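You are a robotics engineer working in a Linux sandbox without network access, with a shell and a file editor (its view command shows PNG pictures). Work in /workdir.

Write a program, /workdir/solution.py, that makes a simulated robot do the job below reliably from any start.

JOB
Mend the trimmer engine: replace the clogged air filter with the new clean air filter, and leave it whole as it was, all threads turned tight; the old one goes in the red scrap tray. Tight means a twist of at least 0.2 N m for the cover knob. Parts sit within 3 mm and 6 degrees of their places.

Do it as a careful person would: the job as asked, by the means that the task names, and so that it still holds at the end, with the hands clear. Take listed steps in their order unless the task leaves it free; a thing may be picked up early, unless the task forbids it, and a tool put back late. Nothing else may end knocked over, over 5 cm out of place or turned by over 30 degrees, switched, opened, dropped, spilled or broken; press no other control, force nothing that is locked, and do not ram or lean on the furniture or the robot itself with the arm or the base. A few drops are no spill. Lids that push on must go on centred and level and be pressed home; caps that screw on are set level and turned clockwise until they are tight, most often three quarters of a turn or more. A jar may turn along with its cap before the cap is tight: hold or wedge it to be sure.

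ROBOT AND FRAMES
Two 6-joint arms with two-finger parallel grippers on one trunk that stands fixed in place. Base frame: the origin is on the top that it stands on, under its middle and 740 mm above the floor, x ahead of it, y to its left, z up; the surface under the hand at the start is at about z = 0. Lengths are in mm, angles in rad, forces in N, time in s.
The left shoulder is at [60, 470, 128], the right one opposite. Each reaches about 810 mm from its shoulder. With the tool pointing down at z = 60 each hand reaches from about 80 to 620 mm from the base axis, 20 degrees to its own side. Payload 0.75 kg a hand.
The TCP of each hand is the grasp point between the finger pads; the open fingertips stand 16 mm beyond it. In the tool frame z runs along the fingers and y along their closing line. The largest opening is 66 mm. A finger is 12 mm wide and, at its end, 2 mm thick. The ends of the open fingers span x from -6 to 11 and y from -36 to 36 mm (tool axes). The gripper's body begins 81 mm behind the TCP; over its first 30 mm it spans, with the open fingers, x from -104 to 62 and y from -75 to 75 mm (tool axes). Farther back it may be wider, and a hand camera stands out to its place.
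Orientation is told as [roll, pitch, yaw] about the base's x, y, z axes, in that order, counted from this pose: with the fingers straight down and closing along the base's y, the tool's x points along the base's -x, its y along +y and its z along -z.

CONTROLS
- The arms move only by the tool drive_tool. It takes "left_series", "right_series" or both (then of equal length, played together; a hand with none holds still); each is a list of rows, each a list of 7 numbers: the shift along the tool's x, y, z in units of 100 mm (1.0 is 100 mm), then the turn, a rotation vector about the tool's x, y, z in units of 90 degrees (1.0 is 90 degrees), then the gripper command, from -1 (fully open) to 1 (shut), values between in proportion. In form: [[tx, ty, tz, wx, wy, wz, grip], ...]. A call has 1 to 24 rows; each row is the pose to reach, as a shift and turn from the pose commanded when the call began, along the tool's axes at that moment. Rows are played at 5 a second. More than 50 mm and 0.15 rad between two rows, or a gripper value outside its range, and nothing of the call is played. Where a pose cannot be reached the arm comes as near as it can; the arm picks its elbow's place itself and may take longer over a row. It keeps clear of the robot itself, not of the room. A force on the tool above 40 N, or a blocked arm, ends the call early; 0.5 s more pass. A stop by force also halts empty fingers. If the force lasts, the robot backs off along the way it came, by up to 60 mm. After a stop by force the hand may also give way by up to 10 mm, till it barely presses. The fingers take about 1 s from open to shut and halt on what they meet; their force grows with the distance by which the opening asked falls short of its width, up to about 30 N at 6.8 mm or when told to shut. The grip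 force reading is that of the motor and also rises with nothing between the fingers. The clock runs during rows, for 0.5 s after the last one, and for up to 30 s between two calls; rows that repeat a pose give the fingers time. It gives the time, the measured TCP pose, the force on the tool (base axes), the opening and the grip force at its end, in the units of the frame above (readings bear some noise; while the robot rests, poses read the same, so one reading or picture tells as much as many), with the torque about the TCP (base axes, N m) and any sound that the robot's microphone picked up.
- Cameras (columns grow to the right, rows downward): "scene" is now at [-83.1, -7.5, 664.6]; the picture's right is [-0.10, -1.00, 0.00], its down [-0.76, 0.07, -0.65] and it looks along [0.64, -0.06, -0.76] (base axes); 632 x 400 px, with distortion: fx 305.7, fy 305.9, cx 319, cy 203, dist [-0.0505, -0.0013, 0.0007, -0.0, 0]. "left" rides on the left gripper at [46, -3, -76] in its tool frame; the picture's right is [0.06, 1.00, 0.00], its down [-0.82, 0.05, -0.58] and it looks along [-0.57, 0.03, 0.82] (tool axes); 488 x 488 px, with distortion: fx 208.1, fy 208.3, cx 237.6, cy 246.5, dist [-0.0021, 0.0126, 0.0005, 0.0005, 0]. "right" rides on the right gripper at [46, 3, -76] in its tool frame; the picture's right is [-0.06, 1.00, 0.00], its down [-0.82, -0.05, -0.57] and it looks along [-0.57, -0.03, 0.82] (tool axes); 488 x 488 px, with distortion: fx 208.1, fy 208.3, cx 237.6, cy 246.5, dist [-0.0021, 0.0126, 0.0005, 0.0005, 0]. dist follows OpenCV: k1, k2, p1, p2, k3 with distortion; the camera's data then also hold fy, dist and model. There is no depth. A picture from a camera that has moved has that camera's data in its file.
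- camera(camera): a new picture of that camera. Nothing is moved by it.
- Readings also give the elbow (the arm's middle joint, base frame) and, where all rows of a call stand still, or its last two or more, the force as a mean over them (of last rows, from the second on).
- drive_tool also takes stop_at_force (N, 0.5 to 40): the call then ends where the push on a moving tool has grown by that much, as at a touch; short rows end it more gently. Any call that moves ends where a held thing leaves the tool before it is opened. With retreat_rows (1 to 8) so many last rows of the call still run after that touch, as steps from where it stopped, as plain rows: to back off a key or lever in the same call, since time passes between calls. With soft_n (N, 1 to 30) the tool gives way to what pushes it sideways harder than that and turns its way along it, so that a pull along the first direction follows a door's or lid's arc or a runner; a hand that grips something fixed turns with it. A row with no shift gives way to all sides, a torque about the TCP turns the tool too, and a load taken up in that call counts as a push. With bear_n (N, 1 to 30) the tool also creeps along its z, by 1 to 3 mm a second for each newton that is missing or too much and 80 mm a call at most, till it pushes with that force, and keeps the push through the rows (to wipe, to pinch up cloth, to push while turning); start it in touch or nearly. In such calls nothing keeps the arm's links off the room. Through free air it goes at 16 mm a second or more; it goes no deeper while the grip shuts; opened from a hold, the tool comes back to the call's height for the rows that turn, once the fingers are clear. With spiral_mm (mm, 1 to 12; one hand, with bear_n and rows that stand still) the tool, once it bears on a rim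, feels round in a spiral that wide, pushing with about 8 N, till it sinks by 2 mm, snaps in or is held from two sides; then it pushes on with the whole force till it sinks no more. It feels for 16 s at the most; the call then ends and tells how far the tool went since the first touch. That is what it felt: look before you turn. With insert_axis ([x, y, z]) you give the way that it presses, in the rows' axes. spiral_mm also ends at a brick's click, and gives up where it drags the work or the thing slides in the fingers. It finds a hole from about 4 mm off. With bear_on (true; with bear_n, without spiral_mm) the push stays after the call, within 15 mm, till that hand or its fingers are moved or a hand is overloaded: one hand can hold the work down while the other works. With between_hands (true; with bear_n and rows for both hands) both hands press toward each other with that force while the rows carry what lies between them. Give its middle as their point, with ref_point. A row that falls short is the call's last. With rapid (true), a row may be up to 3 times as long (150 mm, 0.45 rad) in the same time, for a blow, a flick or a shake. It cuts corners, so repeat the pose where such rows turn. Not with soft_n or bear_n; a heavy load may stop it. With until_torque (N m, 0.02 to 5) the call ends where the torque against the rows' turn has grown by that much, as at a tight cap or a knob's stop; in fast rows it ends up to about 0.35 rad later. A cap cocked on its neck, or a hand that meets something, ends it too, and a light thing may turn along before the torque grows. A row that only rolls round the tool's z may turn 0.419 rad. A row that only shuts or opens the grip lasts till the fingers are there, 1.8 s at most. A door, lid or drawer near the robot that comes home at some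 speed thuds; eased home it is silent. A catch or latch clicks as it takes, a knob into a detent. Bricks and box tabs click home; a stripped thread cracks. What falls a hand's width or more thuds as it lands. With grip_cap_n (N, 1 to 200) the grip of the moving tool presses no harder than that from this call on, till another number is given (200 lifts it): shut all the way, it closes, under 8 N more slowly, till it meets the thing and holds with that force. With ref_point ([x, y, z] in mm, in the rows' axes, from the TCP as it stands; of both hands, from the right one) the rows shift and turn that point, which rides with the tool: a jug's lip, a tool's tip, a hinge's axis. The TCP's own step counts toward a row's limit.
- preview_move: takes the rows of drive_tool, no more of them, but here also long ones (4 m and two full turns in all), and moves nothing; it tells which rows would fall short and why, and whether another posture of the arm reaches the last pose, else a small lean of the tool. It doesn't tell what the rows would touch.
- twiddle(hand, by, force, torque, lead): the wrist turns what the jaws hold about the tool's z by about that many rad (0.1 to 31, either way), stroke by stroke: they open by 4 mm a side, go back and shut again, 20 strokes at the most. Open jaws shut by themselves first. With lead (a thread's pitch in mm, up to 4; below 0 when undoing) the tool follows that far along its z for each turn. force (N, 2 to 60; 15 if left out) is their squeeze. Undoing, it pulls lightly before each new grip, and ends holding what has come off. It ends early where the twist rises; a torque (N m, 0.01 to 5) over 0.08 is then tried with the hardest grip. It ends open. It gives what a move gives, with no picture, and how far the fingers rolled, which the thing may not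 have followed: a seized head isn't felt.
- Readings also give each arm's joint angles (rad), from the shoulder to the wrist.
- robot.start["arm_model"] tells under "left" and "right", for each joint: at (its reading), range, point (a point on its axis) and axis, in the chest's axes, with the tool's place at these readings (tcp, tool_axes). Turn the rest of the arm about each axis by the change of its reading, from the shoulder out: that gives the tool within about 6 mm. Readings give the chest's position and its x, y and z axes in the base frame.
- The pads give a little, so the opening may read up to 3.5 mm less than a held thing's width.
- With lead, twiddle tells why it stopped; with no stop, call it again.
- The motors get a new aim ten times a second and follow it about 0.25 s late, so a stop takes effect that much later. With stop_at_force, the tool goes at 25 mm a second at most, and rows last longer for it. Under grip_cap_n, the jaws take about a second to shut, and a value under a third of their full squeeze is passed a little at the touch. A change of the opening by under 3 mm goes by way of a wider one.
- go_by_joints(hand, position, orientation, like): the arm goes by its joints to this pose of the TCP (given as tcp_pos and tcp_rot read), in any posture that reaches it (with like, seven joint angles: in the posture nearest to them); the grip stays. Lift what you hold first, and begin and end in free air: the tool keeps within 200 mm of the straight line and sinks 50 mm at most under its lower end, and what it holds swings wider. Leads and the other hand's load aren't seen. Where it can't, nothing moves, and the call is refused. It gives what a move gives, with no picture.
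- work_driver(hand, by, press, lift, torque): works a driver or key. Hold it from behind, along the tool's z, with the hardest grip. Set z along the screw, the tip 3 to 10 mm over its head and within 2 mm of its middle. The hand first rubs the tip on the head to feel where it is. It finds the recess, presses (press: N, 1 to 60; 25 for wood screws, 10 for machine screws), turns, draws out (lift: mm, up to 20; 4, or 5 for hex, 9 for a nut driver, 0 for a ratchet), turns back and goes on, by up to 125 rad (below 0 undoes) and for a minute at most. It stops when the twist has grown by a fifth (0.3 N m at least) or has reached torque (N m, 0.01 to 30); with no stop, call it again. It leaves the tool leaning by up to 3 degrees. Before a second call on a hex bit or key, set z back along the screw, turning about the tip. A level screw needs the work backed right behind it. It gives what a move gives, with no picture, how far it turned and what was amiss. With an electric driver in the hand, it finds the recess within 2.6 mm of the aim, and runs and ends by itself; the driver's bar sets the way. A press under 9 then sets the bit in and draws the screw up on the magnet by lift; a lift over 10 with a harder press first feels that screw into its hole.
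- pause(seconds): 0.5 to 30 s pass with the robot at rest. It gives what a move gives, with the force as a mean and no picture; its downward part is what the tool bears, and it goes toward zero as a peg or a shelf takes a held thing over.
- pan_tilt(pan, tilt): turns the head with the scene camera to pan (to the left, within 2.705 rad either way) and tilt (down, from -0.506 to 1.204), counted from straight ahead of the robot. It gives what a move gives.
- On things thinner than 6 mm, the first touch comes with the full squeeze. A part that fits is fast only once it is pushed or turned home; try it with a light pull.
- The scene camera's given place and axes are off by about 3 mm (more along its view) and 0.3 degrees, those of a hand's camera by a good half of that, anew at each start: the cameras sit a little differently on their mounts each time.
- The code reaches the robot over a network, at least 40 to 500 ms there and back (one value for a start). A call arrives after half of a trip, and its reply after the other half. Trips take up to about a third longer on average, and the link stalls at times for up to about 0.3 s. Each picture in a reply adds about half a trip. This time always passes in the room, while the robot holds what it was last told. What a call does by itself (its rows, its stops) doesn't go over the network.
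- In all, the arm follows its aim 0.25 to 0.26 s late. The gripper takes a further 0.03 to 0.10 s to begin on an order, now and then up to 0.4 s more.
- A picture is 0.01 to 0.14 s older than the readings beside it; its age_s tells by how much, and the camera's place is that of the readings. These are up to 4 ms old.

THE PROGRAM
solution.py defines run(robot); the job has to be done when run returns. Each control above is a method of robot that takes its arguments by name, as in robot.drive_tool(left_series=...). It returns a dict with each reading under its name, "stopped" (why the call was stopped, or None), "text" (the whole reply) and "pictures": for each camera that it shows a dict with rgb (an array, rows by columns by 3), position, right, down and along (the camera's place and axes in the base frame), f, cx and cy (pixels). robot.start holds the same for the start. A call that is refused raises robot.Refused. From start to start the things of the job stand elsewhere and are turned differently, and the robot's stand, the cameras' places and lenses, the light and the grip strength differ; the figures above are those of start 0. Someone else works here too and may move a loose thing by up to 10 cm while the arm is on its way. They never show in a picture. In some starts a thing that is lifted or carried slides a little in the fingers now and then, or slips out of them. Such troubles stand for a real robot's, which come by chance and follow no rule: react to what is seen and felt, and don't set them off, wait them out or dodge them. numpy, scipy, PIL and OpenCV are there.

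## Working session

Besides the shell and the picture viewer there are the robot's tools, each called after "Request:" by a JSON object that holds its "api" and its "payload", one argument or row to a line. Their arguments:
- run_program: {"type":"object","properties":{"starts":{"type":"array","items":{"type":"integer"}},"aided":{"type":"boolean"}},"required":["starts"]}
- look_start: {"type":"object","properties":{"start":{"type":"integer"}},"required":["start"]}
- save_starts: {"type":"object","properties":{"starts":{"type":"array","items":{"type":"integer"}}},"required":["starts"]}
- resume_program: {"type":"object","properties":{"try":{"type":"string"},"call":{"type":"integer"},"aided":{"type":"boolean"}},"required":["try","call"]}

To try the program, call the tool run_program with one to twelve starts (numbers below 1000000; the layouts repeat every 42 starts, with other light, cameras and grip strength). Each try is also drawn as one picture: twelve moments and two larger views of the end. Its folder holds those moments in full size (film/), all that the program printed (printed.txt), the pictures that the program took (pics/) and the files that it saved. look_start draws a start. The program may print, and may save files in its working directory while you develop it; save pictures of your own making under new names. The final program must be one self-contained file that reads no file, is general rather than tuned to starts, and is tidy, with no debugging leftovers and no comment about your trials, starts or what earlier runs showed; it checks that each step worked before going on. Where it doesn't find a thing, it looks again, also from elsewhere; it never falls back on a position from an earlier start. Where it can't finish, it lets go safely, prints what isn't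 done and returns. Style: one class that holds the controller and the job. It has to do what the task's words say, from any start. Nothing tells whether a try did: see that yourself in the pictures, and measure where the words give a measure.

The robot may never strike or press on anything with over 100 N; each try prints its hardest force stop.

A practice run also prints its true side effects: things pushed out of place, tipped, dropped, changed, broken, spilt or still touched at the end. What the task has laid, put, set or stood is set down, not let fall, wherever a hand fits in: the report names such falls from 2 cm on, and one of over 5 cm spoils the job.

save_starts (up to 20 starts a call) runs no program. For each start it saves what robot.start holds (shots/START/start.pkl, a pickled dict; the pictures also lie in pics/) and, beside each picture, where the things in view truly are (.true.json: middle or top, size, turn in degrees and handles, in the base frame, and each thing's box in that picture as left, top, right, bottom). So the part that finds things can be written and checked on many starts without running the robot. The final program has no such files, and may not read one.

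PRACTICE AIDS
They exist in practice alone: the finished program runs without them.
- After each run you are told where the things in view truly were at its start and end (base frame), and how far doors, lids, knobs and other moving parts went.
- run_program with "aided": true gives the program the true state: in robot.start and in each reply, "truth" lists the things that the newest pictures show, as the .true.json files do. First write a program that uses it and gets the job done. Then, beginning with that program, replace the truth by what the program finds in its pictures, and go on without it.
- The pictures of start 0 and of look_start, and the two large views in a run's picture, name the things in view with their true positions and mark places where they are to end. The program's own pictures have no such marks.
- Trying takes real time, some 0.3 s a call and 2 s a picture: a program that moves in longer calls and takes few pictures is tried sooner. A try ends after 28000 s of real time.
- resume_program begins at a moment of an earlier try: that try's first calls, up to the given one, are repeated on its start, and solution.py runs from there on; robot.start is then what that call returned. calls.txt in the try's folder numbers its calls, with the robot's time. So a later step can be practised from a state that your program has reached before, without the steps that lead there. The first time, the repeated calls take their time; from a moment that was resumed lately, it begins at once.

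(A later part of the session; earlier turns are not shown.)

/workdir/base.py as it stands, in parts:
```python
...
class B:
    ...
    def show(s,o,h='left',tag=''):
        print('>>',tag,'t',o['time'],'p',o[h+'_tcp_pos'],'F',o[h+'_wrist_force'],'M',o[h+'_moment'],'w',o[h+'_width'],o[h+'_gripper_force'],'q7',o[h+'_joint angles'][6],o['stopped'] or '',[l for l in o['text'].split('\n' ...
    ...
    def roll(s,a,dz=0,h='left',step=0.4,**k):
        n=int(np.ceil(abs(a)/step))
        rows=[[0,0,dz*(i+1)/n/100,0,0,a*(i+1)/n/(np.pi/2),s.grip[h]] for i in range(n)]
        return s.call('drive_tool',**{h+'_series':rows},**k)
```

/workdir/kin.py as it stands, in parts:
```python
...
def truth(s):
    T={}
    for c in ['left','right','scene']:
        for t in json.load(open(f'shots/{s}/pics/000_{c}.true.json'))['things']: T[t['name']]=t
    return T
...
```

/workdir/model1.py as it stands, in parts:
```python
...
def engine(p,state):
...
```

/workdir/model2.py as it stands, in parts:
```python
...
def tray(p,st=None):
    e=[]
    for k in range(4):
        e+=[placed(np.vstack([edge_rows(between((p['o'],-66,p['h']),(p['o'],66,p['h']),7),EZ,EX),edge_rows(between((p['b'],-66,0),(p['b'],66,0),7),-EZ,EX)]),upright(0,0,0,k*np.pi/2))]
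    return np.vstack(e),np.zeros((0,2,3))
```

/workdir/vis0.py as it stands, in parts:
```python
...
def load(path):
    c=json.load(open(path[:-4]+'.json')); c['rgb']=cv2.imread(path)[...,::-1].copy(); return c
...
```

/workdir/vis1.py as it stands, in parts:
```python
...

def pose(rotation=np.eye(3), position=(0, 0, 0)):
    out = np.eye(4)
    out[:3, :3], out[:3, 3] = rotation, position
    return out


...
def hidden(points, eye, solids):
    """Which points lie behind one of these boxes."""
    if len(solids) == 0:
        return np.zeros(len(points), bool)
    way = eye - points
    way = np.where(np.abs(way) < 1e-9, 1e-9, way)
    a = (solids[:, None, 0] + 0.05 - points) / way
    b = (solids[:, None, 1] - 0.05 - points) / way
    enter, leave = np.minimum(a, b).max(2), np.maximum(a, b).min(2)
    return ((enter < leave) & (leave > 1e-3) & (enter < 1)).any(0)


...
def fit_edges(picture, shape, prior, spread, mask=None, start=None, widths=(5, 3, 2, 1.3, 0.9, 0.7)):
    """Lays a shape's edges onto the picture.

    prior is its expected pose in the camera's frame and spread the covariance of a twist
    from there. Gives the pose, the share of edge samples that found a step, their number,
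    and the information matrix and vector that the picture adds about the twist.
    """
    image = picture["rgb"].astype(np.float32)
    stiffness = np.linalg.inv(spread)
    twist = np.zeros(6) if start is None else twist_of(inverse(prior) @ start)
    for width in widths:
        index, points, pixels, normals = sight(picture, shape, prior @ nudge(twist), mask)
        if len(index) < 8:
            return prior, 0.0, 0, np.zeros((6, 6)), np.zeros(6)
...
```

View /workdir/v/a.png

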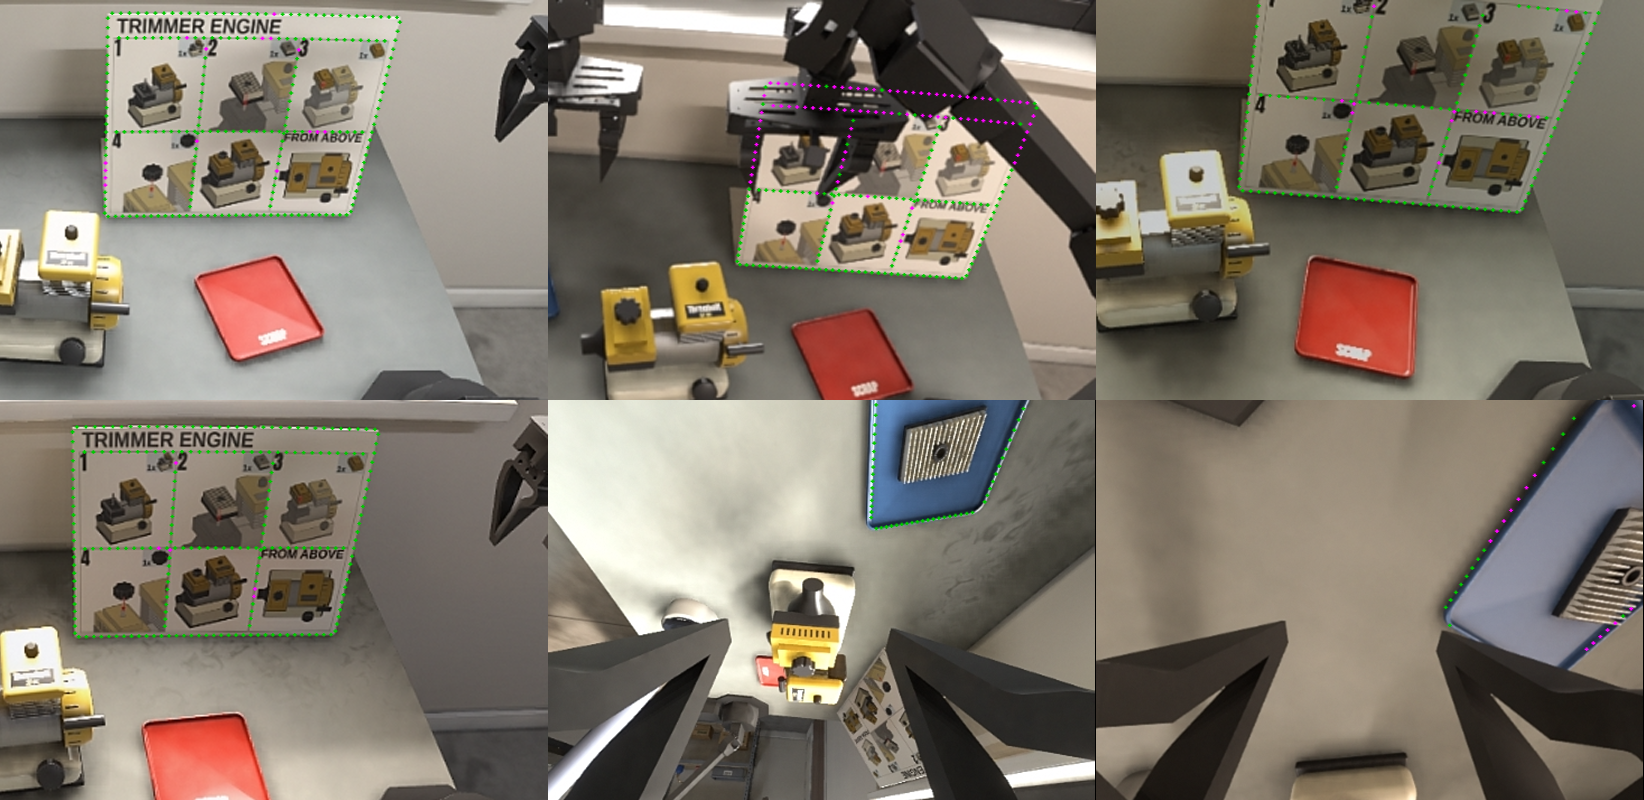

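```bash
cd /workdir; mkdir -p src; cat > src/a_head.py <<'EOF'
"""Replaces the air filter of the trimmer engine and puts the clogged one in the scrap tray.

Things are found by laying wire models of them onto the pictures. Since the hands are not
quite where the joints say, every look through a hand's camera also corrects a running
estimate of that arm's joint offsets. Lengths are in mm and angles in rad.
"""
from collections import namedtuple
from itertools import product

import cv2
import numpy as np
from scipy.spatial.transform import Rotation

EX, EY, EZ = np.eye(3)


# Frames

def turn(vector):
    return Rotation.from_rotvec(vector).as_matrix()


def pose(rotation=np.eye(3), position=(0, 0, 0)):
    frame = np.eye(4)
    frame[:3, :3], frame[:3, 3] = rotation, position
    return frame


def upright(x=0.0, y=0.0, z=0.0, yaw=0.0):
    return pose(turn(yaw * EZ), (x, y, z))


def heading(frame):
    return np.arctan2(frame[1, 0] - frame[0, 1], frame[0, 0] + frame[1, 1])


def inverse(frame):
    return pose(frame[:3, :3].T, -frame[:3, :3].T @ frame[:3, 3])


def carry(frame, points):
    return np.asarray(points, float) @ frame[:3, :3].T + frame[:3, 3]


def nudge(twist):
    return pose(turn(twist[3:]), twist[:3])


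def twist_of(frame):
    return np.r_[frame[:3, 3], Rotation.from_matrix(frame[:3, :3]).as_rotvec()]


def twist_map(frame):
    """The matrix that takes a small twist from a frame's own axes to those it is given in."""
    rotation = frame[:3, :3]
    return np.block([[rotation, np.cross(np.eye(3), frame[:3, 3]) @ rotation], [np.zeros((3, 3)), rotation]])


def variances(*deviations):
    return np.diag(np.square(deviations))


def wrapped(angle, period=2 * np.pi):
    return (angle + period / 2) % period - period / 2


# Wire models. An edge sample holds its point, the normals of the two faces that meet there,
# the radius that rounds them off, and its kind.

OUTLINE, CREASE, MARK, CREST = range(4)
Shape = namedtuple("Shape", "edges solids")


def edge_rows(points, face_a, face_b, radius=0.0, kind=OUTLINE):
    rows = np.zeros((len(points), 11))
    rows[:, :3], rows[:, 3:6], rows[:, 6:9], rows[:, 9], rows[:, 10] = points, face_a, face_b, radius, kind
    return rows


def placed(edges, frame):
    rows = edges.copy()
    rows[:, :9] = (edges[:, :9].reshape(-1, 3) @ frame[:3, :3].T).reshape(-1, 9)
    rows[:, :3] += frame[:3, 3]
    return rows


def between(start, end, step):
    start, end = np.array(start, float), np.array(end, float)
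    count = max(2, int(np.linalg.norm(end - start) / step + 0.37))
    return start + (np.arange(count)[:, None] + 0.5) / count * (end - start)


def block(low, high, radius=0.0, kind=OUTLINE, step=4.5, posts=False, bottom=True):
    """The level edges of a box, and with posts the upright ones too."""
    rows = []
    for along, sign_a, sign_b in product(range(2 + posts), (-1, 1), (-1, 1)):
        a, b = sign_a * np.eye(3)[(along + 1) % 3], sign_b * np.eye(3)[(along + 2) % 3]
        if bottom or (a + b)[2] >= 0:
            start = np.where(a + b > 0, np.subtract(high, radius), np.add(low, radius))
            end = start.copy()
            end[along] = high[along] - radius
            rows.append(edge_rows(between(start, end, step), a, b, radius, kind))
    return np.vstack(rows)


def rim(centre, radius, face, count=24, kind=OUTLINE):
    """The round edge of a flat face with this normal."""
    first = np.roll(np.abs(face), 1)
    angles = 2 * np.pi * (np.arange(count)[:, None] + 0.5) / count
    out = np.cos(angles) * first + np.sin(angles) * np.cross(face, first)
    return edge_rows(np.array(centre) + radius * out, face, out, kind=kind)


def rod(start, end, radius, step=4.5):
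    """The outline of a cylinder that lies along one of the axes."""
    along = int(np.argmax(np.abs(np.subtract(end, start))))
    a, b = np.eye(3)[(along + 1) % 3], np.eye(3)[(along + 2) % 3]
    points = between(start, end, step)
    return np.vstack([edge_rows(points, i * a, j * b, radius) for i, j in product((-1, 1), (-1, 1))])


def line(start, end, face=EZ, step=4.0, kind=MARK):
    """A line on a flat face with this normal."""
    side = np.cross(np.subtract(end, start), face)
    return edge_rows(between(start, end, step), face, side / np.linalg.norm(side), kind=kind)


def shape(edges, solids=(), origin=0.0):
    """A shape from its edges and the boxes that hide what lies behind them."""
    return Shape(placed(np.vstack(edges), upright(z=-origin)),
                 np.array(solids, float).reshape(-1, 2, 3) - origin * EZ)


def lattice(low, high, step=20):
    """Points that fill a box."""
    axes = [np.linspace(a, b, int(np.ceil((b - a) / step)) + 1) for a, b in zip(low, high)]
    return np.stack(np.meshgrid(*axes), -1).reshape(-1, 3)


SEAT = 138.0
STUD = 49.0


def engine_shape():
    """The bare engine. Its origin is the foot of the stud, and x points to the cylinder."""
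    label = [(70.7, -16, 184.1), (118.3, -16, 184.1), (118.3, 3.8, 184.1), (70.7, 3.8, 184.1)]
    fuel_cap = np.vstack([rim((0, 0, 0), 17.4, EZ), rim((0, 0, -12.7), 17.4, -EZ),
                          rod((0, 0, -12.7), (0, 0, 0), 17.4)])
    edges = [line(label[i - 1], label[i]) for i in range(4)] + [
        placed(fuel_cap, pose(turn(0.81 * EX), (102.4, -70.1, 58.7))),
        block((58.2, -28.3, 164), (128.9, 68.6, 183.6), 8.2),
        block((-37.4, -62.9, 0), (141.5, 74.5, 9.8), step=8),
        block((-35, -66.8, 8.2), (142.8, 78.9, 55.9), 16.2, step=6),
        block((-30.9, -48.2, 111.6), (30.9, 48.2, SEAT), 3.1),
        rod((126, -42.1, 135), (164, -42.1, 135), 6.9),
        rod((20, 5.8, 91.5), (115, 5.8, 91.5), 40, 5),
        rod((-64.5, 5.8, 91.5), (-47.5, 5.8, 91.5), 14.8),
        rim((-64.5, 5.8, 91.5), 14.8, -EX, 20),
        rod((0, 0, 160), (0, 0, SEAT + STUD - 1), 3.1, 2.5)]
    solids = [((60.7, -25.8, 166.5), (126.4, 66.1, 181.1)), ((60.2, -28.3, 110), (128.9, 74.6, 163)),
              ((92.4, -75.1, 40), (112.4, -58.1, 54.7)), ((-34, -65.8, 24.4), (141.8, 77.9, 39.7)),
              ((-29, -60.8, 10.8), (136.8, 72.9, 49.9)), ((-25, -22.2, 63.5), (160, 33.8, 119.5)),
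              ((-25, -32.2, 81.5), (160, 43.8, 101.5)), ((125, -46.2, 66.5), (160, 57.8, 116.5)),
              ((-64, -4.6, 81.1), (-20, 16.2, 101.9)), ((-40, -16.2, 71.5), (-20, 27.8, 111.5)),
              ((-29.8, -47.1, 112.6), (29.8, 47.1, 137))]
    return shape(edges, solids, SEAT)


def knob_shape():
    """Like the other parts, the knob has its origin in the middle of its top."""
    radii = np.array([17.0 if lobe == "1" else 14.2 for lobe in "00100110011001110111011100110011"])
    angles = np.arange(32) * np.pi / 16
    corners = radii[:, None] * np.c_[np.cos(angles), np.sin(angles), np.zeros(32)]
    sides = np.roll(corners, -1, 0) - corners
    out = np.cross(sides, EZ) / np.linalg.norm(sides, axis=1, keepdims=True)
    edges = [edge_rows(corners + share * sides + z * EZ, face, out)
             for share in (0.3, 0.7) for z, face in ((-1.3, EZ), (-13.8, -EZ))]
    return shape(edges, [((-10, -10, -20), (10, 10, -2.5)), ((-13.5, -4.5, -13.8), (13.5, 4.5, -2.5)),
                         ((-4.5, -13.5, -13.8), (4.5, 13.5, -2.5))])


def cover_shape():
    body, ridge = ((-30, -47, -38), (30, 47, -11.3)), ((-20, -36, -11.3), (20, 36, 0))
    return shape([block(*body, kind=CREASE, step=4, posts=True), block(*ridge, kind=CREASE, step=4, bottom=False),
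                  rim((0, 0, 0), 4, EZ, 16, MARK)], [body, ridge])


def filter_shape():
    edges = [rim((0, 0, 0.5), 4.1, EZ, kind=MARK), rim((0, 0, 0.5), 6.8, EZ, kind=MARK),
             block((-22, -37.7, -22), (22, 37.7, -20), step=3)]
    for pleat in range(-7, 8):
        for start, end in [(-21.5, 21.5)] if abs(pleat) > 1 else [(-21.5, -9), (9, 21.5)]:
            edges.append(line((start, 4.83 * pleat, 0), (end, 4.83 * pleat, 0), step=6, kind=CREST))
    return shape(edges, [((-21.5, -35.5, -21.5), (21.5, 35.5, -0.3))])


def far_filter_shape():
    """The filter from so far off that its pleats run together."""
    return shape([block((-22, -35, -20), (22, 35, 0), step=5, posts=True), rim((0, 0, 0), 7, EZ, 12, MARK),
                  block((-22, -37.7, -22), (22, 37.7, -20), step=10)], [((-22, -35, -22), (22, 35, 0))])


def tray_shape():
    side = np.vstack([edge_rows(between((73.5, -66, 11.5), (73.5, 66, 11.5), 7), EZ, EX),
                      edge_rows(between((69.5, -66, 0), (69.5, 66, 0), 7), -EZ, EX)])
    return shape([placed(side, upright(yaw=quarter * np.pi / 2)) for quarter in range(4)])


def leaflet_shape():
    """The leaflet, which leans back along y from the middle of its foot."""
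    edges = [line((-210, y, 0), (210, y, 0), step=12) for y in (0, 138, 268, 300)]
    edges += [line((x, 0, 0), (x, 300 if abs(x) > 100 else 268, 0), step=12) for x in (-210, -68, 68, 210)]
    return shape([placed(np.vstack(edges), pose(turn(1.054 * EX)))])


def fingers_shape(opening):
    """The edges of the fingers' inner faces, in the tool's frame."""
    strokes = [((8.7, 15.7), (-1.6, 15.9), 2), ((-1.6, 15.9), (-13.6, -55), 3.3), ((4.4, -6.1), (-5.7, -58), 3.3),
               ((4.4, -6.1), (15.3, -47), 3.3), ((8.7, 15.7), (22.2, -42), 4)]
    return shape([line((a[0], side * opening / 2, a[1]), (b[0], side * opening / 2, b[1]), -side * EY, step)
                  for side in (-1, 1) for a, b, step in strokes])


# A part's half sizes and height, the height of its top over the stud's foot, the width where it
# is gripped, the height of the TCP over its top, the squeeze in N, and the turn that maps it on itself.
Part = namedtuple("Part", "label shape half height seat width hold squeeze period")
FILTER = Part("filter", filter_shape(), (22.5, 38), 22, 22, 45, 4, 18, np.pi)
PARTS = {"knob": Part("knob", knob_shape(), (17, 17), 20, 58, 34, 1, 25, np.pi / 4),
         "cover": Part("cover", cover_shape(), (30, 47), 38, 38, 40, 7.5, 25, np.pi),
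         "old": FILTER._replace(label="clogged filter"), "new": FILTER._replace(label="clean filter")}
ENGINE, FAR_FILTER, TRAY, LEAFLET = engine_shape(), far_filter_shape(), tray_shape(), leaflet_shape()

# Boxes for the hands to keep clear of, each in its owner's frame, and points that fill a hand.
ENGINE_BULK = np.array([((-38, -68, 0), (144, 80, 57)), ((84, -84, 30), (120, -50, 73)),
                        ((-65, -36, 50), (115, 48, 133)), ((110, -52, 38), (171, 62, 146)),
                        ((-32, -49, 110), (32, 49, SEAT + 4)), ((50, -30, 110), (134, 80, 185)),
                        ((84, 18, 185), (106, 44, 198)), ((-4, -4, SEAT), (4, 4, SEAT + STUD))]) - SEAT * EZ
LEAFLET_BULK = np.array([((-212, 25 * k - 3, 0), (212, 195, 44 * k + 44)) for k in range(6)], float)
TRAY_BULK = np.array([((-76, -76, 0), (76, 76, 12))], float)
ROBOT_BULK = np.array([((-45, -45, 0), (45, 45, 60)), ((-25, -25, 0), (25, 25, 700)),
                       ((-200, 365, 0), (165, 575, 25)), ((-200, 395, 0), (135, 545, 160)),
                       ((-200, -575, 0), (165, -365, 25)), ((-200, -545, 0), (135, -395, 160))], float)
HAND_POINTS = np.vstack([lattice((-104, -75, -135), (62, 75, -81), 28), lattice((-45, -45, -230), (45, 45, -135), 45),
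                         lattice((-16, -62, -81), (30, 62, -45), 25), lattice((-10, -48, -45), (20, 48, -15), 25),
                         lattice((-6, -36, -15), (11, 36, 16), 18)])
EOF
cat > src/b_vision.py <<'EOF'


# Pictures

Fit = namedtuple("Fit", "frame support count information")


def camera_pose(picture):
    axes = np.array([picture["right"], picture["down"], picture["along"]], float).T
    return pose(Rotation.from_matrix(axes).as_matrix(), picture["position"])


def project(picture, points):
    """The pixels of points that are given in the camera's frame."""
    depth = np.maximum(points[..., 2], 1.0)
    x, y = points[..., 0] / depth, points[..., 1] / depth
    k1, k2, p1, p2, k3 = picture["dist"]
    r2 = np.minimum(x * x + y * y, 3.0)
    gain = 1 + r2 * (k1 + r2 * (k2 + r2 * k3))
    u = x * gain + 2 * p1 * x * y + p2 * (r2 + 2 * x * x)
    v = y * gain + p1 * (r2 + 2 * y * y) + 2 * p2 * x * y
    return np.stack([picture["cx"] + picture["f"] * u, picture["cy"] + picture["fy"] * v], -1)


def shadow(picture, frame, boxes, margin=0.0):
    """A mask of the pixels that boxes cover; frame is their pose in the camera's."""
    mask = np.zeros(picture["rgb"].shape[:2], np.uint8)
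    for low, high in boxes:
        corners = carry(frame, lattice(low - margin, high + margin, 60))
        corners = corners[corners[:, 2] > 10]
        if len(corners) > 2:
            cv2.fillConvexPoly(mask, cv2.convexHull(project(picture, corners).astype(np.int32)), 1)
    return mask


def finger_mask(picture, mount, opening):
    """A mask of what a hand's camera sees of the hand itself."""
    mask = np.zeros(picture["rgb"].shape[:2], np.uint8)
    mask[-26:] = 1
    for side in (-1, 1):
        y = side * (opening / 2 + np.array([-1.5, -2, 20]))
        front, back, beside = project(picture, carry(inverse(mount), np.c_[(10, -3, 10), y, (17, 17, 17)]))
        out = (beside - front) / np.linalg.norm(beside - front)
        down = side * np.array([-out[1], out[0]])
        corners = [front, back, back + 300 * down + 75 * out, back + 300 * down + 400 * out,
                   front + 55 * down + 400 * out]
        cv2.fillPoly(mask, [np.int32(corners)], 1)
    return mask


def outline(edges, eye):
    """Where edges lie as seen from this eye: their points, their tangents, and which of them show."""
    points, a, b, radius, kind = edges[:, :3], edges[:, 3:6], edges[:, 6:9], edges[:, 9:10], edges[:, 10]
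    tangent = np.cross(a, b)
    view = eye - points
    view -= tangent * np.sum(view * tangent, 1, keepdims=True)
    distance = np.linalg.norm(view, axis=1, keepdims=True)
    view /= distance
    normal = np.cross(tangent, view)
    normal *= np.where(np.sum(normal * (a + b), 1, keepdims=True) < 0, -1, 1)
    sine = np.minimum(radius / distance, 0.9)
    normal = normal * np.sqrt(1 - sine ** 2) + view * sine
    facing_a, facing_b = np.sum(view * a, 1), np.sum(view * b, 1)
    shows = (np.sum(normal * a, 1) >= 0) & (np.sum(normal * b, 1) >= 0)
    shows |= (kind == CREASE) & (np.minimum(facing_a, facing_b) > 0.12)
    return points + radius * normal, tangent, np.where(kind >= MARK, facing_a > 0.1, shows)


def hidden(points, eye, solids):
    """Which points lie behind one of these boxes."""
    way = eye - points
    way = np.where(np.abs(way) < 1e-9, 1e-9, way)
    a, b = (solids[:, None, 0] + 0.05 - points) / way, (solids[:, None, 1] - 0.05 - points) / way
    enter, leave = np.minimum(a, b).max(2), np.maximum(a, b).min(2)
    return ((enter < leave) & (leave > 1e-3) & (enter < 1)).any(0)


def sight(picture, model, frame, mask=None):
    """The visible edge samples of a shape: their kinds, points, pixels and normals in the picture."""
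    eye = inverse(frame)[:3, 3]
    points, tangent, shows = outline(model.edges, eye)
    seen = carry(frame, points)
    pixels = project(picture, seen)
    height, width = picture["rgb"].shape[:2]
    index = np.flatnonzero(shows & (seen[:, 2] > 20) & (pixels > 3).all(1) & (pixels < (width - 4, height - 4)).all(1))
    if mask is not None:
        index = index[mask[pixels[index, 1].astype(int), pixels[index, 0].astype(int)] == 0]
    index = index[~hidden(points[index], eye, model.solids)]
    along = project(picture, carry(frame, points[index] + 0.5 * tangent[index])) - pixels[index]
    length = np.linalg.norm(along, axis=1, keepdims=True) + 1e-9
    keep = length[:, 0] * seen[index, 2] > 0.12 * picture["f"]
    index = index[keep]
    return model.edges[index, 10], points[index], pixels[index], (along[:, ::-1] * (-1, 1) / length)[keep]


def pixel_slopes(picture, frame, points):
    """How the pixels of these points move with each element of a twist of the frame."""
    moves = np.concatenate([np.eye(3)[:, None] + 0 * points, np.cross(np.eye(3)[:, None], points) / 100])
    slopes = project(picture, carry(frame, points + 0.1 * moves)) - project(picture, carry(frame, points))
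    return slopes * np.repeat([10, 1000], 3)[:, None, None]


def steps_across(image, kinds, pixels, normals, reach):
    """Offsets and strengths of the four clearest colour steps, or bright crests, along each normal."""
    span = np.arange(-reach - 1, reach + 1.01, 0.5)
    profile = 0
    for shift in (-1.5, 0, 1.5):
        at = ((pixels + shift * normals[:, ::-1] * (-1, 1))[:, None] + span[:, None] * normals[:, None])
        profile = profile + cv2.remap(image, at.astype(np.float32), None, cv2.INTER_CUBIC,
                                      borderMode=cv2.BORDER_REPLICATE) / 3
    light = np.pad(profile.mean(2), ((0, 0), (2, 2)), "edge")
    crest = 1.5 * np.maximum(light[:, 3:-3] - (light[:, :-6] + light[:, 6:]) / 2, 0)
    signal = np.where(kinds[:, None] == CREST, crest, np.linalg.norm(profile[:, 2:] - profile[:, :-2], axis=2))
    before, here, after = signal[:, :-2], signal[:, 1:-1], signal[:, 2:]
    strongest = cv2.dilate(signal, np.ones((1, 11), np.uint8))[:, 1:-1]
    peaks = np.where((here >= before) & (here > after) & (here > 0.5 * strongest), here, 0)
    offsets = span[2:-2] + 0.25 * (before - after) / np.minimum(before - 2 * here + after, -1e-6)
    best = np.argsort(-peaks, 1)[:, :4]
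    return np.take_along_axis(offsets, best, 1), np.take_along_axis(peaks, best, 1)


def fit_edges(picture, model, prior, spread, mask=None, start=np.zeros(6), widths=(3, 2, 1.3, 0.9, 0.7)):
    """Lays a shape's edges onto the picture.

    prior is its expected pose in the camera's frame and spread the covariance of a twist from
    there. The fit's support is the share of the edge samples that found their edge.
    """
    image, stiffness, twist = picture["rgb"].astype(np.float32), np.linalg.inv(spread), start
    for width in widths:
        kinds, points, pixels, normals = sight(picture, model, prior @ nudge(twist), mask)
        if len(points) < 10:
            return Fit(prior, 0.0, 0, np.zeros((6, 6)))
        offsets, strengths = steps_across(image, kinds, pixels, normals, int(2 * width + 2))
        slopes = np.sum(pixel_slopes(picture, prior @ nudge(twist), points) * normals, 2).T
        clear = strengths ** 2 / (strengths ** 2 + 10.0 ** 2)
        change = np.zeros(6)
        for _ in range(4):
            weights = clear * np.exp(-(offsets - (slopes @ change)[:, None]) ** 2 / (2 * width ** 2))
            weights /= (weights.sum(1, keepdims=True) + 0.15) * (2 * width) ** 2
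            information = slopes.T @ (slopes * weights.sum(1)[:, None])
            change = np.linalg.solve(information + stiffness, slopes.T @ (weights * offsets).sum(1) - stiffness @ twist)
        twist = twist + change
    support = (clear * np.exp(-(offsets - (slopes @ change)[:, None]) ** 2 / 2)).max(1).mean()
    return Fit(prior @ nudge(twist), support, len(points), information)


def grain(picture, blur, mask=None):
    """The run of the edges near each pixel, as a complex number at twice their normal's angle."""
    image = cv2.GaussianBlur(picture["rgb"].astype(np.float32), (0, 0), 0.7)
    gx, gy = cv2.Sobel(image, -1, 1, 0, scale=0.25), cv2.Sobel(image, -1, 0, 1, scale=0.25)
    xx, yy, xy = (gx * gx).sum(2), (gy * gy).sum(2), (gx * gy).sum(2)
    field = np.dstack([xx - yy, 2 * xy]) / (xx + yy + 14.0 ** 2)[..., None]
    if mask is not None:
        field[mask > 0] = 0
    field = cv2.GaussianBlur(field, (0, 0), blur)
    field = field[..., 0] + 1j * field[..., 1]
    field /= np.abs(field) + 1.0 / blur
    field[[0, -1]] = field[:, [0, -1]] = 0
    return field


def agreement(picture, field, model, frame, twists):
    """How well a shape's edges run with the picture's, for small twists from a pose."""
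    _, points, pixels, normals = sight(picture, model, frame)
    if len(points) < 10:
        return np.zeros(len(twists))
    pick = np.linspace(0, len(points) - 1, min(200, len(points))).astype(int)
    slopes = pixel_slopes(picture, frame, points[pick]).reshape(6, -1)
    at = (twists @ slopes + pixels[pick].ravel() + 0.5).astype(np.int32)
    columns, rows = at[:, 0::2].clip(0, field.shape[1] - 1), at[:, 1::2].clip(0, field.shape[0] - 1)
    return (field[rows, columns] @ (normals[pick, 0] - 1j * normals[pick, 1]) ** 2).real / (len(pick) + 10)


def track(picture, model, prior, spread, mask=None):
    """Like fit_edges, for a pose that may be many pixels off."""
    chance, root = np.random.default_rng(0), np.linalg.cholesky(spread)
    draws = 1.3 * chance.normal(size=(3000, 6))
    for blur, scatter in ((5, 0.5), (3, 0.3), (2, 0.15), (1.5, 0)):
        scores = agreement(picture, grain(picture, blur, mask), model, prior, draws @ root.T)
        draws = np.repeat(draws[np.argsort(0.002 * (draws ** 2).sum(1) - scores)[:50]], 40, 0)
        draws += scatter * chance.normal(size=draws.shape)
    starts = [np.zeros(6), *draws[:1200:400] @ root.T]
    fits = [fit_edges(picture, model, prior, spread, mask, start) for start in starts]
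    return max(fits, key=lambda fit: fit.support - 0.002 * strain(prior, fit.frame, spread))


def strain(prior, frame, spread):
    """The squared distance of a pose from the expected one, in standard deviations."""
    twist = twist_of(inverse(prior) @ frame)
    return twist @ np.linalg.solve(spread, twist)


def scan(picture, camera, model, centre, extent, yaws, mask=None, keep=4):
    """The likeliest upright poses of a shape with its origin in a level rectangle."""
    field, to_camera, found = grain(picture, 2.0, mask), inverse(camera), []
    counts = np.ceil(np.divide(extent, carry(to_camera, centre)[2].clip(200) / 10)).astype(int)
    tile = np.divide(extent, counts)
    for i, j in product(*[np.arange(1 - count, count, 2) for count in counts]):
        middle = centre + np.r_[tile * (i, j), 0]
        step = 3.5 * carry(to_camera, middle)[2] / picture["f"]
        if step > 0.8:
            shifts = lattice((*-tile, 0), (*tile, 0), step)
            for yaw in yaws:
                twists = np.c_[shifts @ turn(yaw * EZ), 0 * shifts]
                scores = agreement(picture, field, model, to_camera @ upright(*middle, yaw), twists)
                found.append((scores.max(), upright(*middle + shifts[np.argmax(scores)], yaw)))
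    chosen = []
    for _, frame in sorted(found, key=lambda item: -item[0]):
        if len(chosen) < keep and all(np.linalg.norm(frame[:3, 3] - other[:3, 3]) > 10 for other in chosen):
            chosen.append(frame)
    return chosen


def colours(picture, frame, points, mask=None):
    """The colours at points of a frame that is given in the camera's, and which of them are in sight."""
    seen = carry(frame, points)
    at = project(picture, seen).astype(np.float32).reshape(len(points), -1, 2)
    clear = np.ones(picture["rgb"].shape[:2], np.uint8) if mask is None else 1 - mask
    known = (cv2.remap(clear, at, None, cv2.INTER_NEAREST) > 0).reshape(seen.shape[:-1]) & (seen[..., 2] > 30)
    return cv2.remap(picture["rgb"], at, None, cv2.INTER_LINEAR).reshape(seen.shape).astype(np.float32), known


def tint(picture, frame, half, mask=None):
    """The middling shares of red, green and blue on a level rectangle round a frame's origin."""
    values, known = colours(picture, frame, lattice((-half[0], -half[1], 0), (*half, 0), max(half) / 8), mask)
    if not known.any():
        return np.ones(3) / 3
    return np.median((values[known] + 3) / (values[known] + 3).sum(1, keepdims=True), 0)


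def filter_places(picture, camera, mask):
    """Places that look like the clean filter from afar, a dark dot on a pale block: (score, pose), best first."""
    xs, ys = np.arange(60, 620, 1.5), np.arange(-520, 520, 1.5)
    points = np.stack(np.meshgrid(xs, ys, [24.0], indexing="ij"), -1)[:, :, 0]
    view, known = colours(picture, inverse(camera), points, mask)
    light, colour = cv2.GaussianBlur(np.log(view.mean(2) + 10), (0, 0), 2.3), cv2.GaussianBlur(view, (0, 0), 6)
    around = [np.roll(light, (round(10 * np.cos(a)), round(10 * np.sin(a))), (0, 1)) for a in np.arange(8) * np.pi / 4]
    dot = np.where(known & (np.ptp(colour, axis=2) < 0.33 * (colour.max(2) + 10)), np.sort(around, 0)[1] - light, 0)
    peaks = np.argwhere((dot == cv2.dilate(dot, np.ones((13, 13)))) & (dot > 0.08))
    field, shifts, places = grain(picture, 1.3, mask), lattice((-3, -3, 0), (3, 3, 0), 3), []
    for i, j in peaks[np.argsort(-dot[tuple(peaks.T)])][:80]:
        frames = [inverse(camera) @ upright(xs[i], ys[j], 24, yaw) for yaw in np.arange(16) * np.pi / 16]
        scores = [agreement(picture, field, FAR_FILTER, frame, np.c_[shifts, 0 * shifts]).max() for frame in frames]
        fit = fit_edges(picture, FAR_FILTER, frames[np.argmax(scores)], variances(3, 3, 2, 0.01, 0.01, 0.1), mask,
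                        widths=(1.5, 1, 0.7))
        places.append((max(scores) + fit.support / 2, camera @ fit.frame))
    return sorted(places, key=lambda place: -place[0])
EOF
cat > t3.py <<'EOF'
exec(open('src/a_head.py').read()+open('src/b_vision.py').read())
import pickle,time,sys; from kin import truth
np.set_printoptions(precision=2,suppress=True,linewidth=220)
def whole():
    e=[ENGINE.edges]; s=[ENGINE.solids]
    for n in('cover','knob'): e.append(placed(PARTS[n].shape.edges[::(1 if n=='cover' else 4)],upright(z=PARTS[n].seat))); s.append(PARTS[n].shape.solids+PARTS[n].seat*EZ)
    return Shape(np.vstack(e),np.vstack(s))
W=whole()
for s in range(int(sys.argv[1]),44,2):
    c=pickle.load(open(f'shots/{s}/start.pkl','rb'))['pictures']['scene']; T=truth(s); C=camera_pose(c); t0=time.time(); o=[s]
    def best(model,centre,ext,yaws,mask=None,keep=4): return sorted([fit_edges(c,model,inverse(C)@f,variances(12,12,3,.006,.006,.15),mask) for f in scan(c,C,model,np.array(centre,float),ext,yaws,mask,keep)],key=lambda f:-f.support)
    f=best(Shape(W.edges[::2],W.solids),(280,0,SEAT),(200,280),np.arange(36)*np.pi/18)[0]; E=C@f.frame; o+=['E',round(f.support,2),(E[:2,3]-T['cover knob']['centre'][:2]).round(),'%.1fs'%(time.time()-t0)]
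    m=shadow(c,f.frame,W.solids,3)
    F=best(TRAY,(300,0,0),(220,480),np.arange(12)*np.pi/24,m,10)
    for n,k in(('red scrap tray',0),('blue spares tray',2)):
        sc=[(f.support*(tint(c,f.frame,(60,60),m)[k]>.37),f) for f in F]; q,f=max(sc,key=lambda x:x[0])
        o+=[n[:3],round(q,2),tint(c,f.frame,(60,60),m)[k].round(2),((C@f.frame)[:2,3]-T[n]['centre'][:2]).round() if n in T else None]
    o+=['%.1fs'%(time.time()-t0)]
    F=best(LEAFLET,(450,0,0),(150,500),np.radians(np.arange(-125,-54,5)),m); o+=['L',[round(float(f.support),2) for f in F[:3]],((C@F[0].frame@upright(0,96.5))[:2,3]-T['engine leaflet']['centre'][:2]).round() if 'engine leaflet' in T else (C@F[0].frame)[:2,3].round(),'%.1fs'%(time.time()-t0)]
    P=filter_places(c,C,m); o+=['F',round(P[0][0],2),round(P[1][0],2),(P[0][1][:2,3]-T['clean air filter']['centre'][:2]).round(),'%.1fs'%(time.time()-t0)]
    print(*o,flush=True)
EOF
export OMP_NUM_THREADS=1 OPENBLAS_NUM_THREADS=1; (python3 t3.py 0 > o0 & python3 t3.py 1 > o1; wait); sort -n o0 o1 | sed 's/  */ /g'
```

```text
0 E 0.77 [1. 2.] 1.1s red 0.92 0.61 [0. 7.] blu 0.0 0.17 [-126. -592.] 1.3s L [0.56, 0.56, 0.56] [4. 1.] 1.5s F 0.68 0.56 [3. 3.] 2.3s
1 E 0.76 [-2. 4.] 1.1s red 0.93 0.56 [-6. 7.] blu 0.82 0.42 [-1. 3.] 1.3s L [0.84, 0.84, 0.83] [ 482. -140.] 1.5s F 0.56 0.49 [-10. 4.] 2.3s
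2 E 0.73 [2. 3.] 1.1s red 0.96 0.55 [-0. 7.] blu 0.97 0.39 [3. 5.] 1.4s L [0.78, 0.78, 0.78] [2. 2.] 1.6s F 0.64 0.4 [-1. 3.] 2.4s
3 E 0.82 [0. 4.] 1.1s red 0.89 0.61 [2. 8.] blu 0.98 0.47 [-1. 4.] 1.3s L [0.84, 0.84, 0.58] [-1. 4.] 1.5s F 0.76 0.45 [0. 4.] 2.3s
4 E 0.79 [ 5. -2.] 1.1s red 0.82 0.47 [ 8. -2.] blu 0.91 0.41 [ 2. -7.] 1.4s L [0.59, 0.46, 0.43] [ 8. -1.] 1.6s F 0.77 0.45 [ 2. -5.] 2.5s
5 E 0.79 [-6. 4.] 1.1s red 0.9 0.52 [-9. 4.] blu 0.88 0.4 [-6. 3.] 1.3s L [0.83, 0.55, 0.55] [-7. 3.] 1.5s F 0.76 0.46 [-5. 5.] 2.2s
6 E 0.79 [ 0. -0.] 1.0s red 0.95 0.61 [-3. 1.] blu 0.79 0.4 [-1. -2.] 1.2s L [0.65, 0.65, 0.5] [ 0. -2.] 1.5s F 0.77 0.43 [-1. 0.] 2.3s
7 E 0.81 [-1. -1.] 1.2s red 0.89 0.53 [0. 2.] blu 0.89 0.4 [-5. -5.] 1.4s L [0.82, 0.82, 0.53] [-1. 1.] 1.7s F 0.72 0.44 [-4. -4.] 2.5s
8 E 0.82 [4. 0.] 1.0s red 0.95 0.56 [1. 1.] blu 0.9 0.46 [-1. -6.] 1.3s L [0.62, 0.61, 0.46] [ 4. -1.] 1.5s F 0.72 0.47 [-2. -4.] 2.3s
9 E 0.81 [-1. 4.] 1.1s red 0.97 0.57 [-1. 7.] blu 0.92 0.44 [-3. 4.] 1.3s L [0.82, 0.57, 0.56] [-1. 4.] 1.5s F 0.69 0.45 [-6. 2.] 2.3s
10 E 0.77 [1. 0.] 1.1s red 0.98 0.51 [-0. -0.] blu 0.81 0.42 [-2. 0.] 1.3s L [0.83, 0.83, 0.54] [1. 0.] 1.6s F 0.76 0.45 [-2. -3.] 2.4s
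11 E 0.83 [2. 4.] 1.1s red 0.9 0.64 [7. 5.] blu 0.95 0.43 [1. 5.] 1.4s L [0.86, 0.86, 0.86] [ 478. -187.] 1.6s F 0.73 0.44 [1. 6.] 2.5s
12 E 0.74 [3. 2.] 1.0s red 0.91 0.59 [-0. 1.] blu 0.89 0.47 [4. 4.] 1.3s L [0.81, 0.53, 0.5] [1. 0.] 1.5s F 0.72 0.46 [6. 4.] 2.3s
13 E 0.79 [-5. -0.] 1.1s red 0.87 0.61 [-5. 2.] blu 0.9 0.44 [-6. 1.] 1.3s L [0.64, 0.64, 0.63] [-8. -1.] 1.5s F 0.78 0.48 [-3. 2.] 2.3s
14 E 0.77 [ 5. -4.] 1.1s red 0.93 0.62 [ 4. -7.] blu 0.78 0.45 [ 7. -6.] 1.4s L [0.67, 0.66, 0.52] [ 14. -14.] 1.6s F 0.46 0.42 [ 115. -608.] 2.4s
15 E 0.79 [ 5. -2.] 1.1s red 0.8 0.46 [1. 2.] blu 0.88 0.42 [ 8. -5.] 1.3s L [0.77, 0.77, 0.77] [ 1. -0.] 1.5s F 0.7 0.46 [ 1. -5.] 2.3s
16 E 0.84 [2. 1.] 1.1s red 0.92 0.6 [-3. 5.] blu 0.73 0.45 [-1. 1.] 1.3s L [0.61, 0.6, 0.48] [2. 4.] 1.5s F 0.69 0.45 [-0. 1.] 2.4s
17 E 0.81 [-2. -1.] 1.1s red 0.93 0.62 [-0. 1.] blu 0.97 0.46 [-2. 2.] 1.4s L [0.64, 0.63, 0.54] [ 7. -4.] 1.6s F 0.58 0.43 [-5. -0.] 2.4s
18 E 0.75 [7. 3.] 1.1s red 0.98 0.61 [6. 3.] blu 0.91 0.47 [10. 3.] 1.4s L [0.6, 0.45, 0.45] [7. 3.] 1.6s F 0.66 0.46 [4. 3.] 2.5s
19 E 0.81 [ 2. -2.] 1.1s red 0.85 0.51 [1. 2.] blu 0.82 0.4 [ 3. -3.] 1.3s L [0.85, 0.85, 0.85] [ 4. -1.] 1.6s F 0.74 0.42 [-1. -4.] 2.3s
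20 E 0.8 [ 4. -0.] 1.1s red 0.89 0.41 [5. 1.] blu 0.83 0.4 [ 4. -5.] 1.4s L [0.85, 0.68, 0.61] [5. 1.] 1.6s F 0.74 0.47 [ 1. -3.] 2.5s
21 E 0.76 [1. 5.] 1.1s red 0.92 0.62 [-0. 8.] blu 0.82 0.37 [-0. 4.] 1.4s L [0.85, 0.85, 0.58] [3. 8.] 1.6s F 0.67 0.46 [-4. 6.] 2.4s
22 E 0.78 [ 0. -0.] 1.2s red 0.94 0.63 [1. 4.] blu 0.85 0.43 [4. 2.] 1.4s L [0.85, 0.85, 0.55] [ 1. -1.] 1.7s F 0.76 0.45 [2. 1.] 2.5s
23 E 0.76 [ 2. -2.] 1.1s red 0.97 0.5 [ 0. -1.] blu 0.94 0.39 [-4. -3.] 1.3s L [0.57, 0.56, 0.4] [ 4. -3.] 1.6s F 0.71 0.45 [ 2. -1.] 2.4s
24 E 0.8 [-0. 2.] 1.2s red 0.95 0.61 [2. 5.] blu 0.95 0.47 [-2. 1.] 1.4s L [0.88, 0.88, 0.59] [1. 4.] 1.7s F 0.67 0.53 [-1. 3.] 2.5s
25 E 0.78 [ 2. -3.] 1.2s red 0.92 0.49 [1. 2.] blu 0.89 0.42 [-13. -12.] 1.4s L [0.83, 0.82, 0.82] [ 0. -3.] 1.6s F 0.68 0.5 [-5. -5.] 2.5s
26 E 0.8 [ 1. -2.] 1.0s red 0.96 0.55 [-7. 4.] blu 0.86 0.38 [ 1. -1.] 1.3s L [0.68, 0.68, 0.58] [-1. -2.] 1.5s F 0.68 0.51 [-0. -3.] 2.3s
27 E 0.84 [3. 5.] 1.0s red 0.96 0.58 [5. 8.] blu 0.91 0.45 [2. 2.] 1.3s L [0.83, 0.83, 0.56] [5. 6.] 1.5s F 0.79 0.48 [0. 6.] 2.3s
28 E 0.83 [ 6. -2.] 1.2s red 0.96 0.53 [ 3. -0.] blu 0.89 0.44 [10. -6.] 1.4s L [0.86, 0.85, 0.63] [ 5. -3.] 1.7s F 0.72 0.46 [ 6. -2.] 2.5s
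29 E 0.81 [ 2. -5.] 1.1s red 0.91 0.5 [-0. -0.] blu 0.8 0.4 [ 1. -10.] 1.3s L [0.85, 0.85, 0.85] [ 3. -3.] 1.5s F 0.75 0.48 [-2. -8.] 2.3s
30 E 0.83 [ 1. -2.] 1.1s red 0.94 0.55 [2. 1.] blu 0.93 0.42 [ 3. -3.] 1.3s L [0.79, 0.78, 0.49] [-0. -1.] 1.5s F 0.76 0.52 [1. 0.] 2.3s
31 E 0.82 [1. 4.] 1.0s red 0.88 0.64 [3. 6.] blu 0.9 0.44 [0. 3.] 1.2s L [0.73, 0.73, 0.73] [1. 4.] 1.4s F 0.5 0.47 [ 53. -450.] 2.3s
32 E 0.82 [-4. 5.] 1.1s red 0.94 0.48 [-4. 8.] blu 0.95 0.4 [-6. 5.] 1.3s L [0.84, 0.84, 0.84] [-3. 5.] 1.5s F 0.74 0.47 [-4. 6.] 2.4s
33 E 0.79 [1. 4.] 1.1s red 0.9 0.61 [1. 6.] blu 0.89 0.43 [-3. 3.] 1.3s L [0.66, 0.53, 0.5] [1. 4.] 1.5s F 0.78 0.5 [0. 5.] 2.4s
34 E 0.77 [ 3. -4.] 1.1s red 0.89 0.6 [ 1. -3.] blu 0.88 0.46 [ 0. -4.] 1.3s L [0.64, 0.63, 0.55] [ 1. -5.] 1.6s F 0.65 0.46 [ 5. -3.] 2.4s
35 E 0.82 [-1. 3.] 1.1s red 0.95 0.56 [-4. 7.] blu 0.93 0.42 [-6. 2.] 1.4s L [0.68, 0.68, 0.68] [1. 3.] 1.6s F 0.71 0.46 [-2. 4.] 2.4s
36 E 0.8 [ 5. -2.] 1.2s red 0.88 0.54 [ 4. -1.] blu 0.89 0.41 [5. 0.] 1.4s L [0.57, 0.54, 0.48] [ 9. -7.] 1.6s F 0.7 0.43 [ 2. -2.] 2.5s
37 E 0.8 [ 2. -1.] 1.2s red 0.98 0.63 [ 2. -1.] blu 0.89 0.45 [ 2. -1.] 1.4s L [0.85, 0.85, 0.85] [1. 0.] 1.7s F 0.8 0.47 [ 2. -0.] 2.5s
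38 E 0.83 [ 3. -2.] 1.2s red 0.91 0.59 [3. 3.] blu 0.8 0.45 [ 1. -5.] 1.4s L [0.87, 0.87, 0.52] [ 2. -1.] 1.7s F 0.66 0.44 [ 3. -1.] 2.4s
39 E 0.81 [ 3. -1.] 1.1s red 0.86 0.55 [-1. 2.] blu 0.96 0.41 [ 3. -1.] 1.4s L [0.68, 0.48, 0.48] [ 1. -2.] 1.6s F 0.7 0.49 [ 6. -1.] 2.5s
40 E 0.82 [1. 6.] 1.1s red 0.91 0.53 None blu 0.93 0.41 [-2. 6.] 1.4s L [0.8, 0.8, 0.71] [4. 6.] 1.6s F 0.79 0.48 [-1. 6.] 2.5s
41 E 0.81 [1. 1.] 1.1s red 0.97 0.55 [-1. 2.] blu 0.87 0.42 [-4. -3.] 1.3s L [0.83, 0.83, 0.58] [3. 3.] 1.6s F 0.73 0.48 [-3. 0.] 2.4s
42 E 0.8 [4. 0.] 1.1s red 0.97 0.54 [2. 2.] blu 0.9 0.39 [7. 1.] 1.4s L [0.64, 0.64, 0.46] [4. 1.] 1.6s F 0.69 0.5 [3. 4.] 2.4s
43 E 0.81 [-0. 4.] 1.2s red 0.89 0.61 [3. 6.] blu 0.89 0.45 [-2. 1.] 1.4s L [0.89, 0.88, 0.55] [ 485. -140.] 1.6s F 0.69 0.53 [-6. 4.] 2.4s
```

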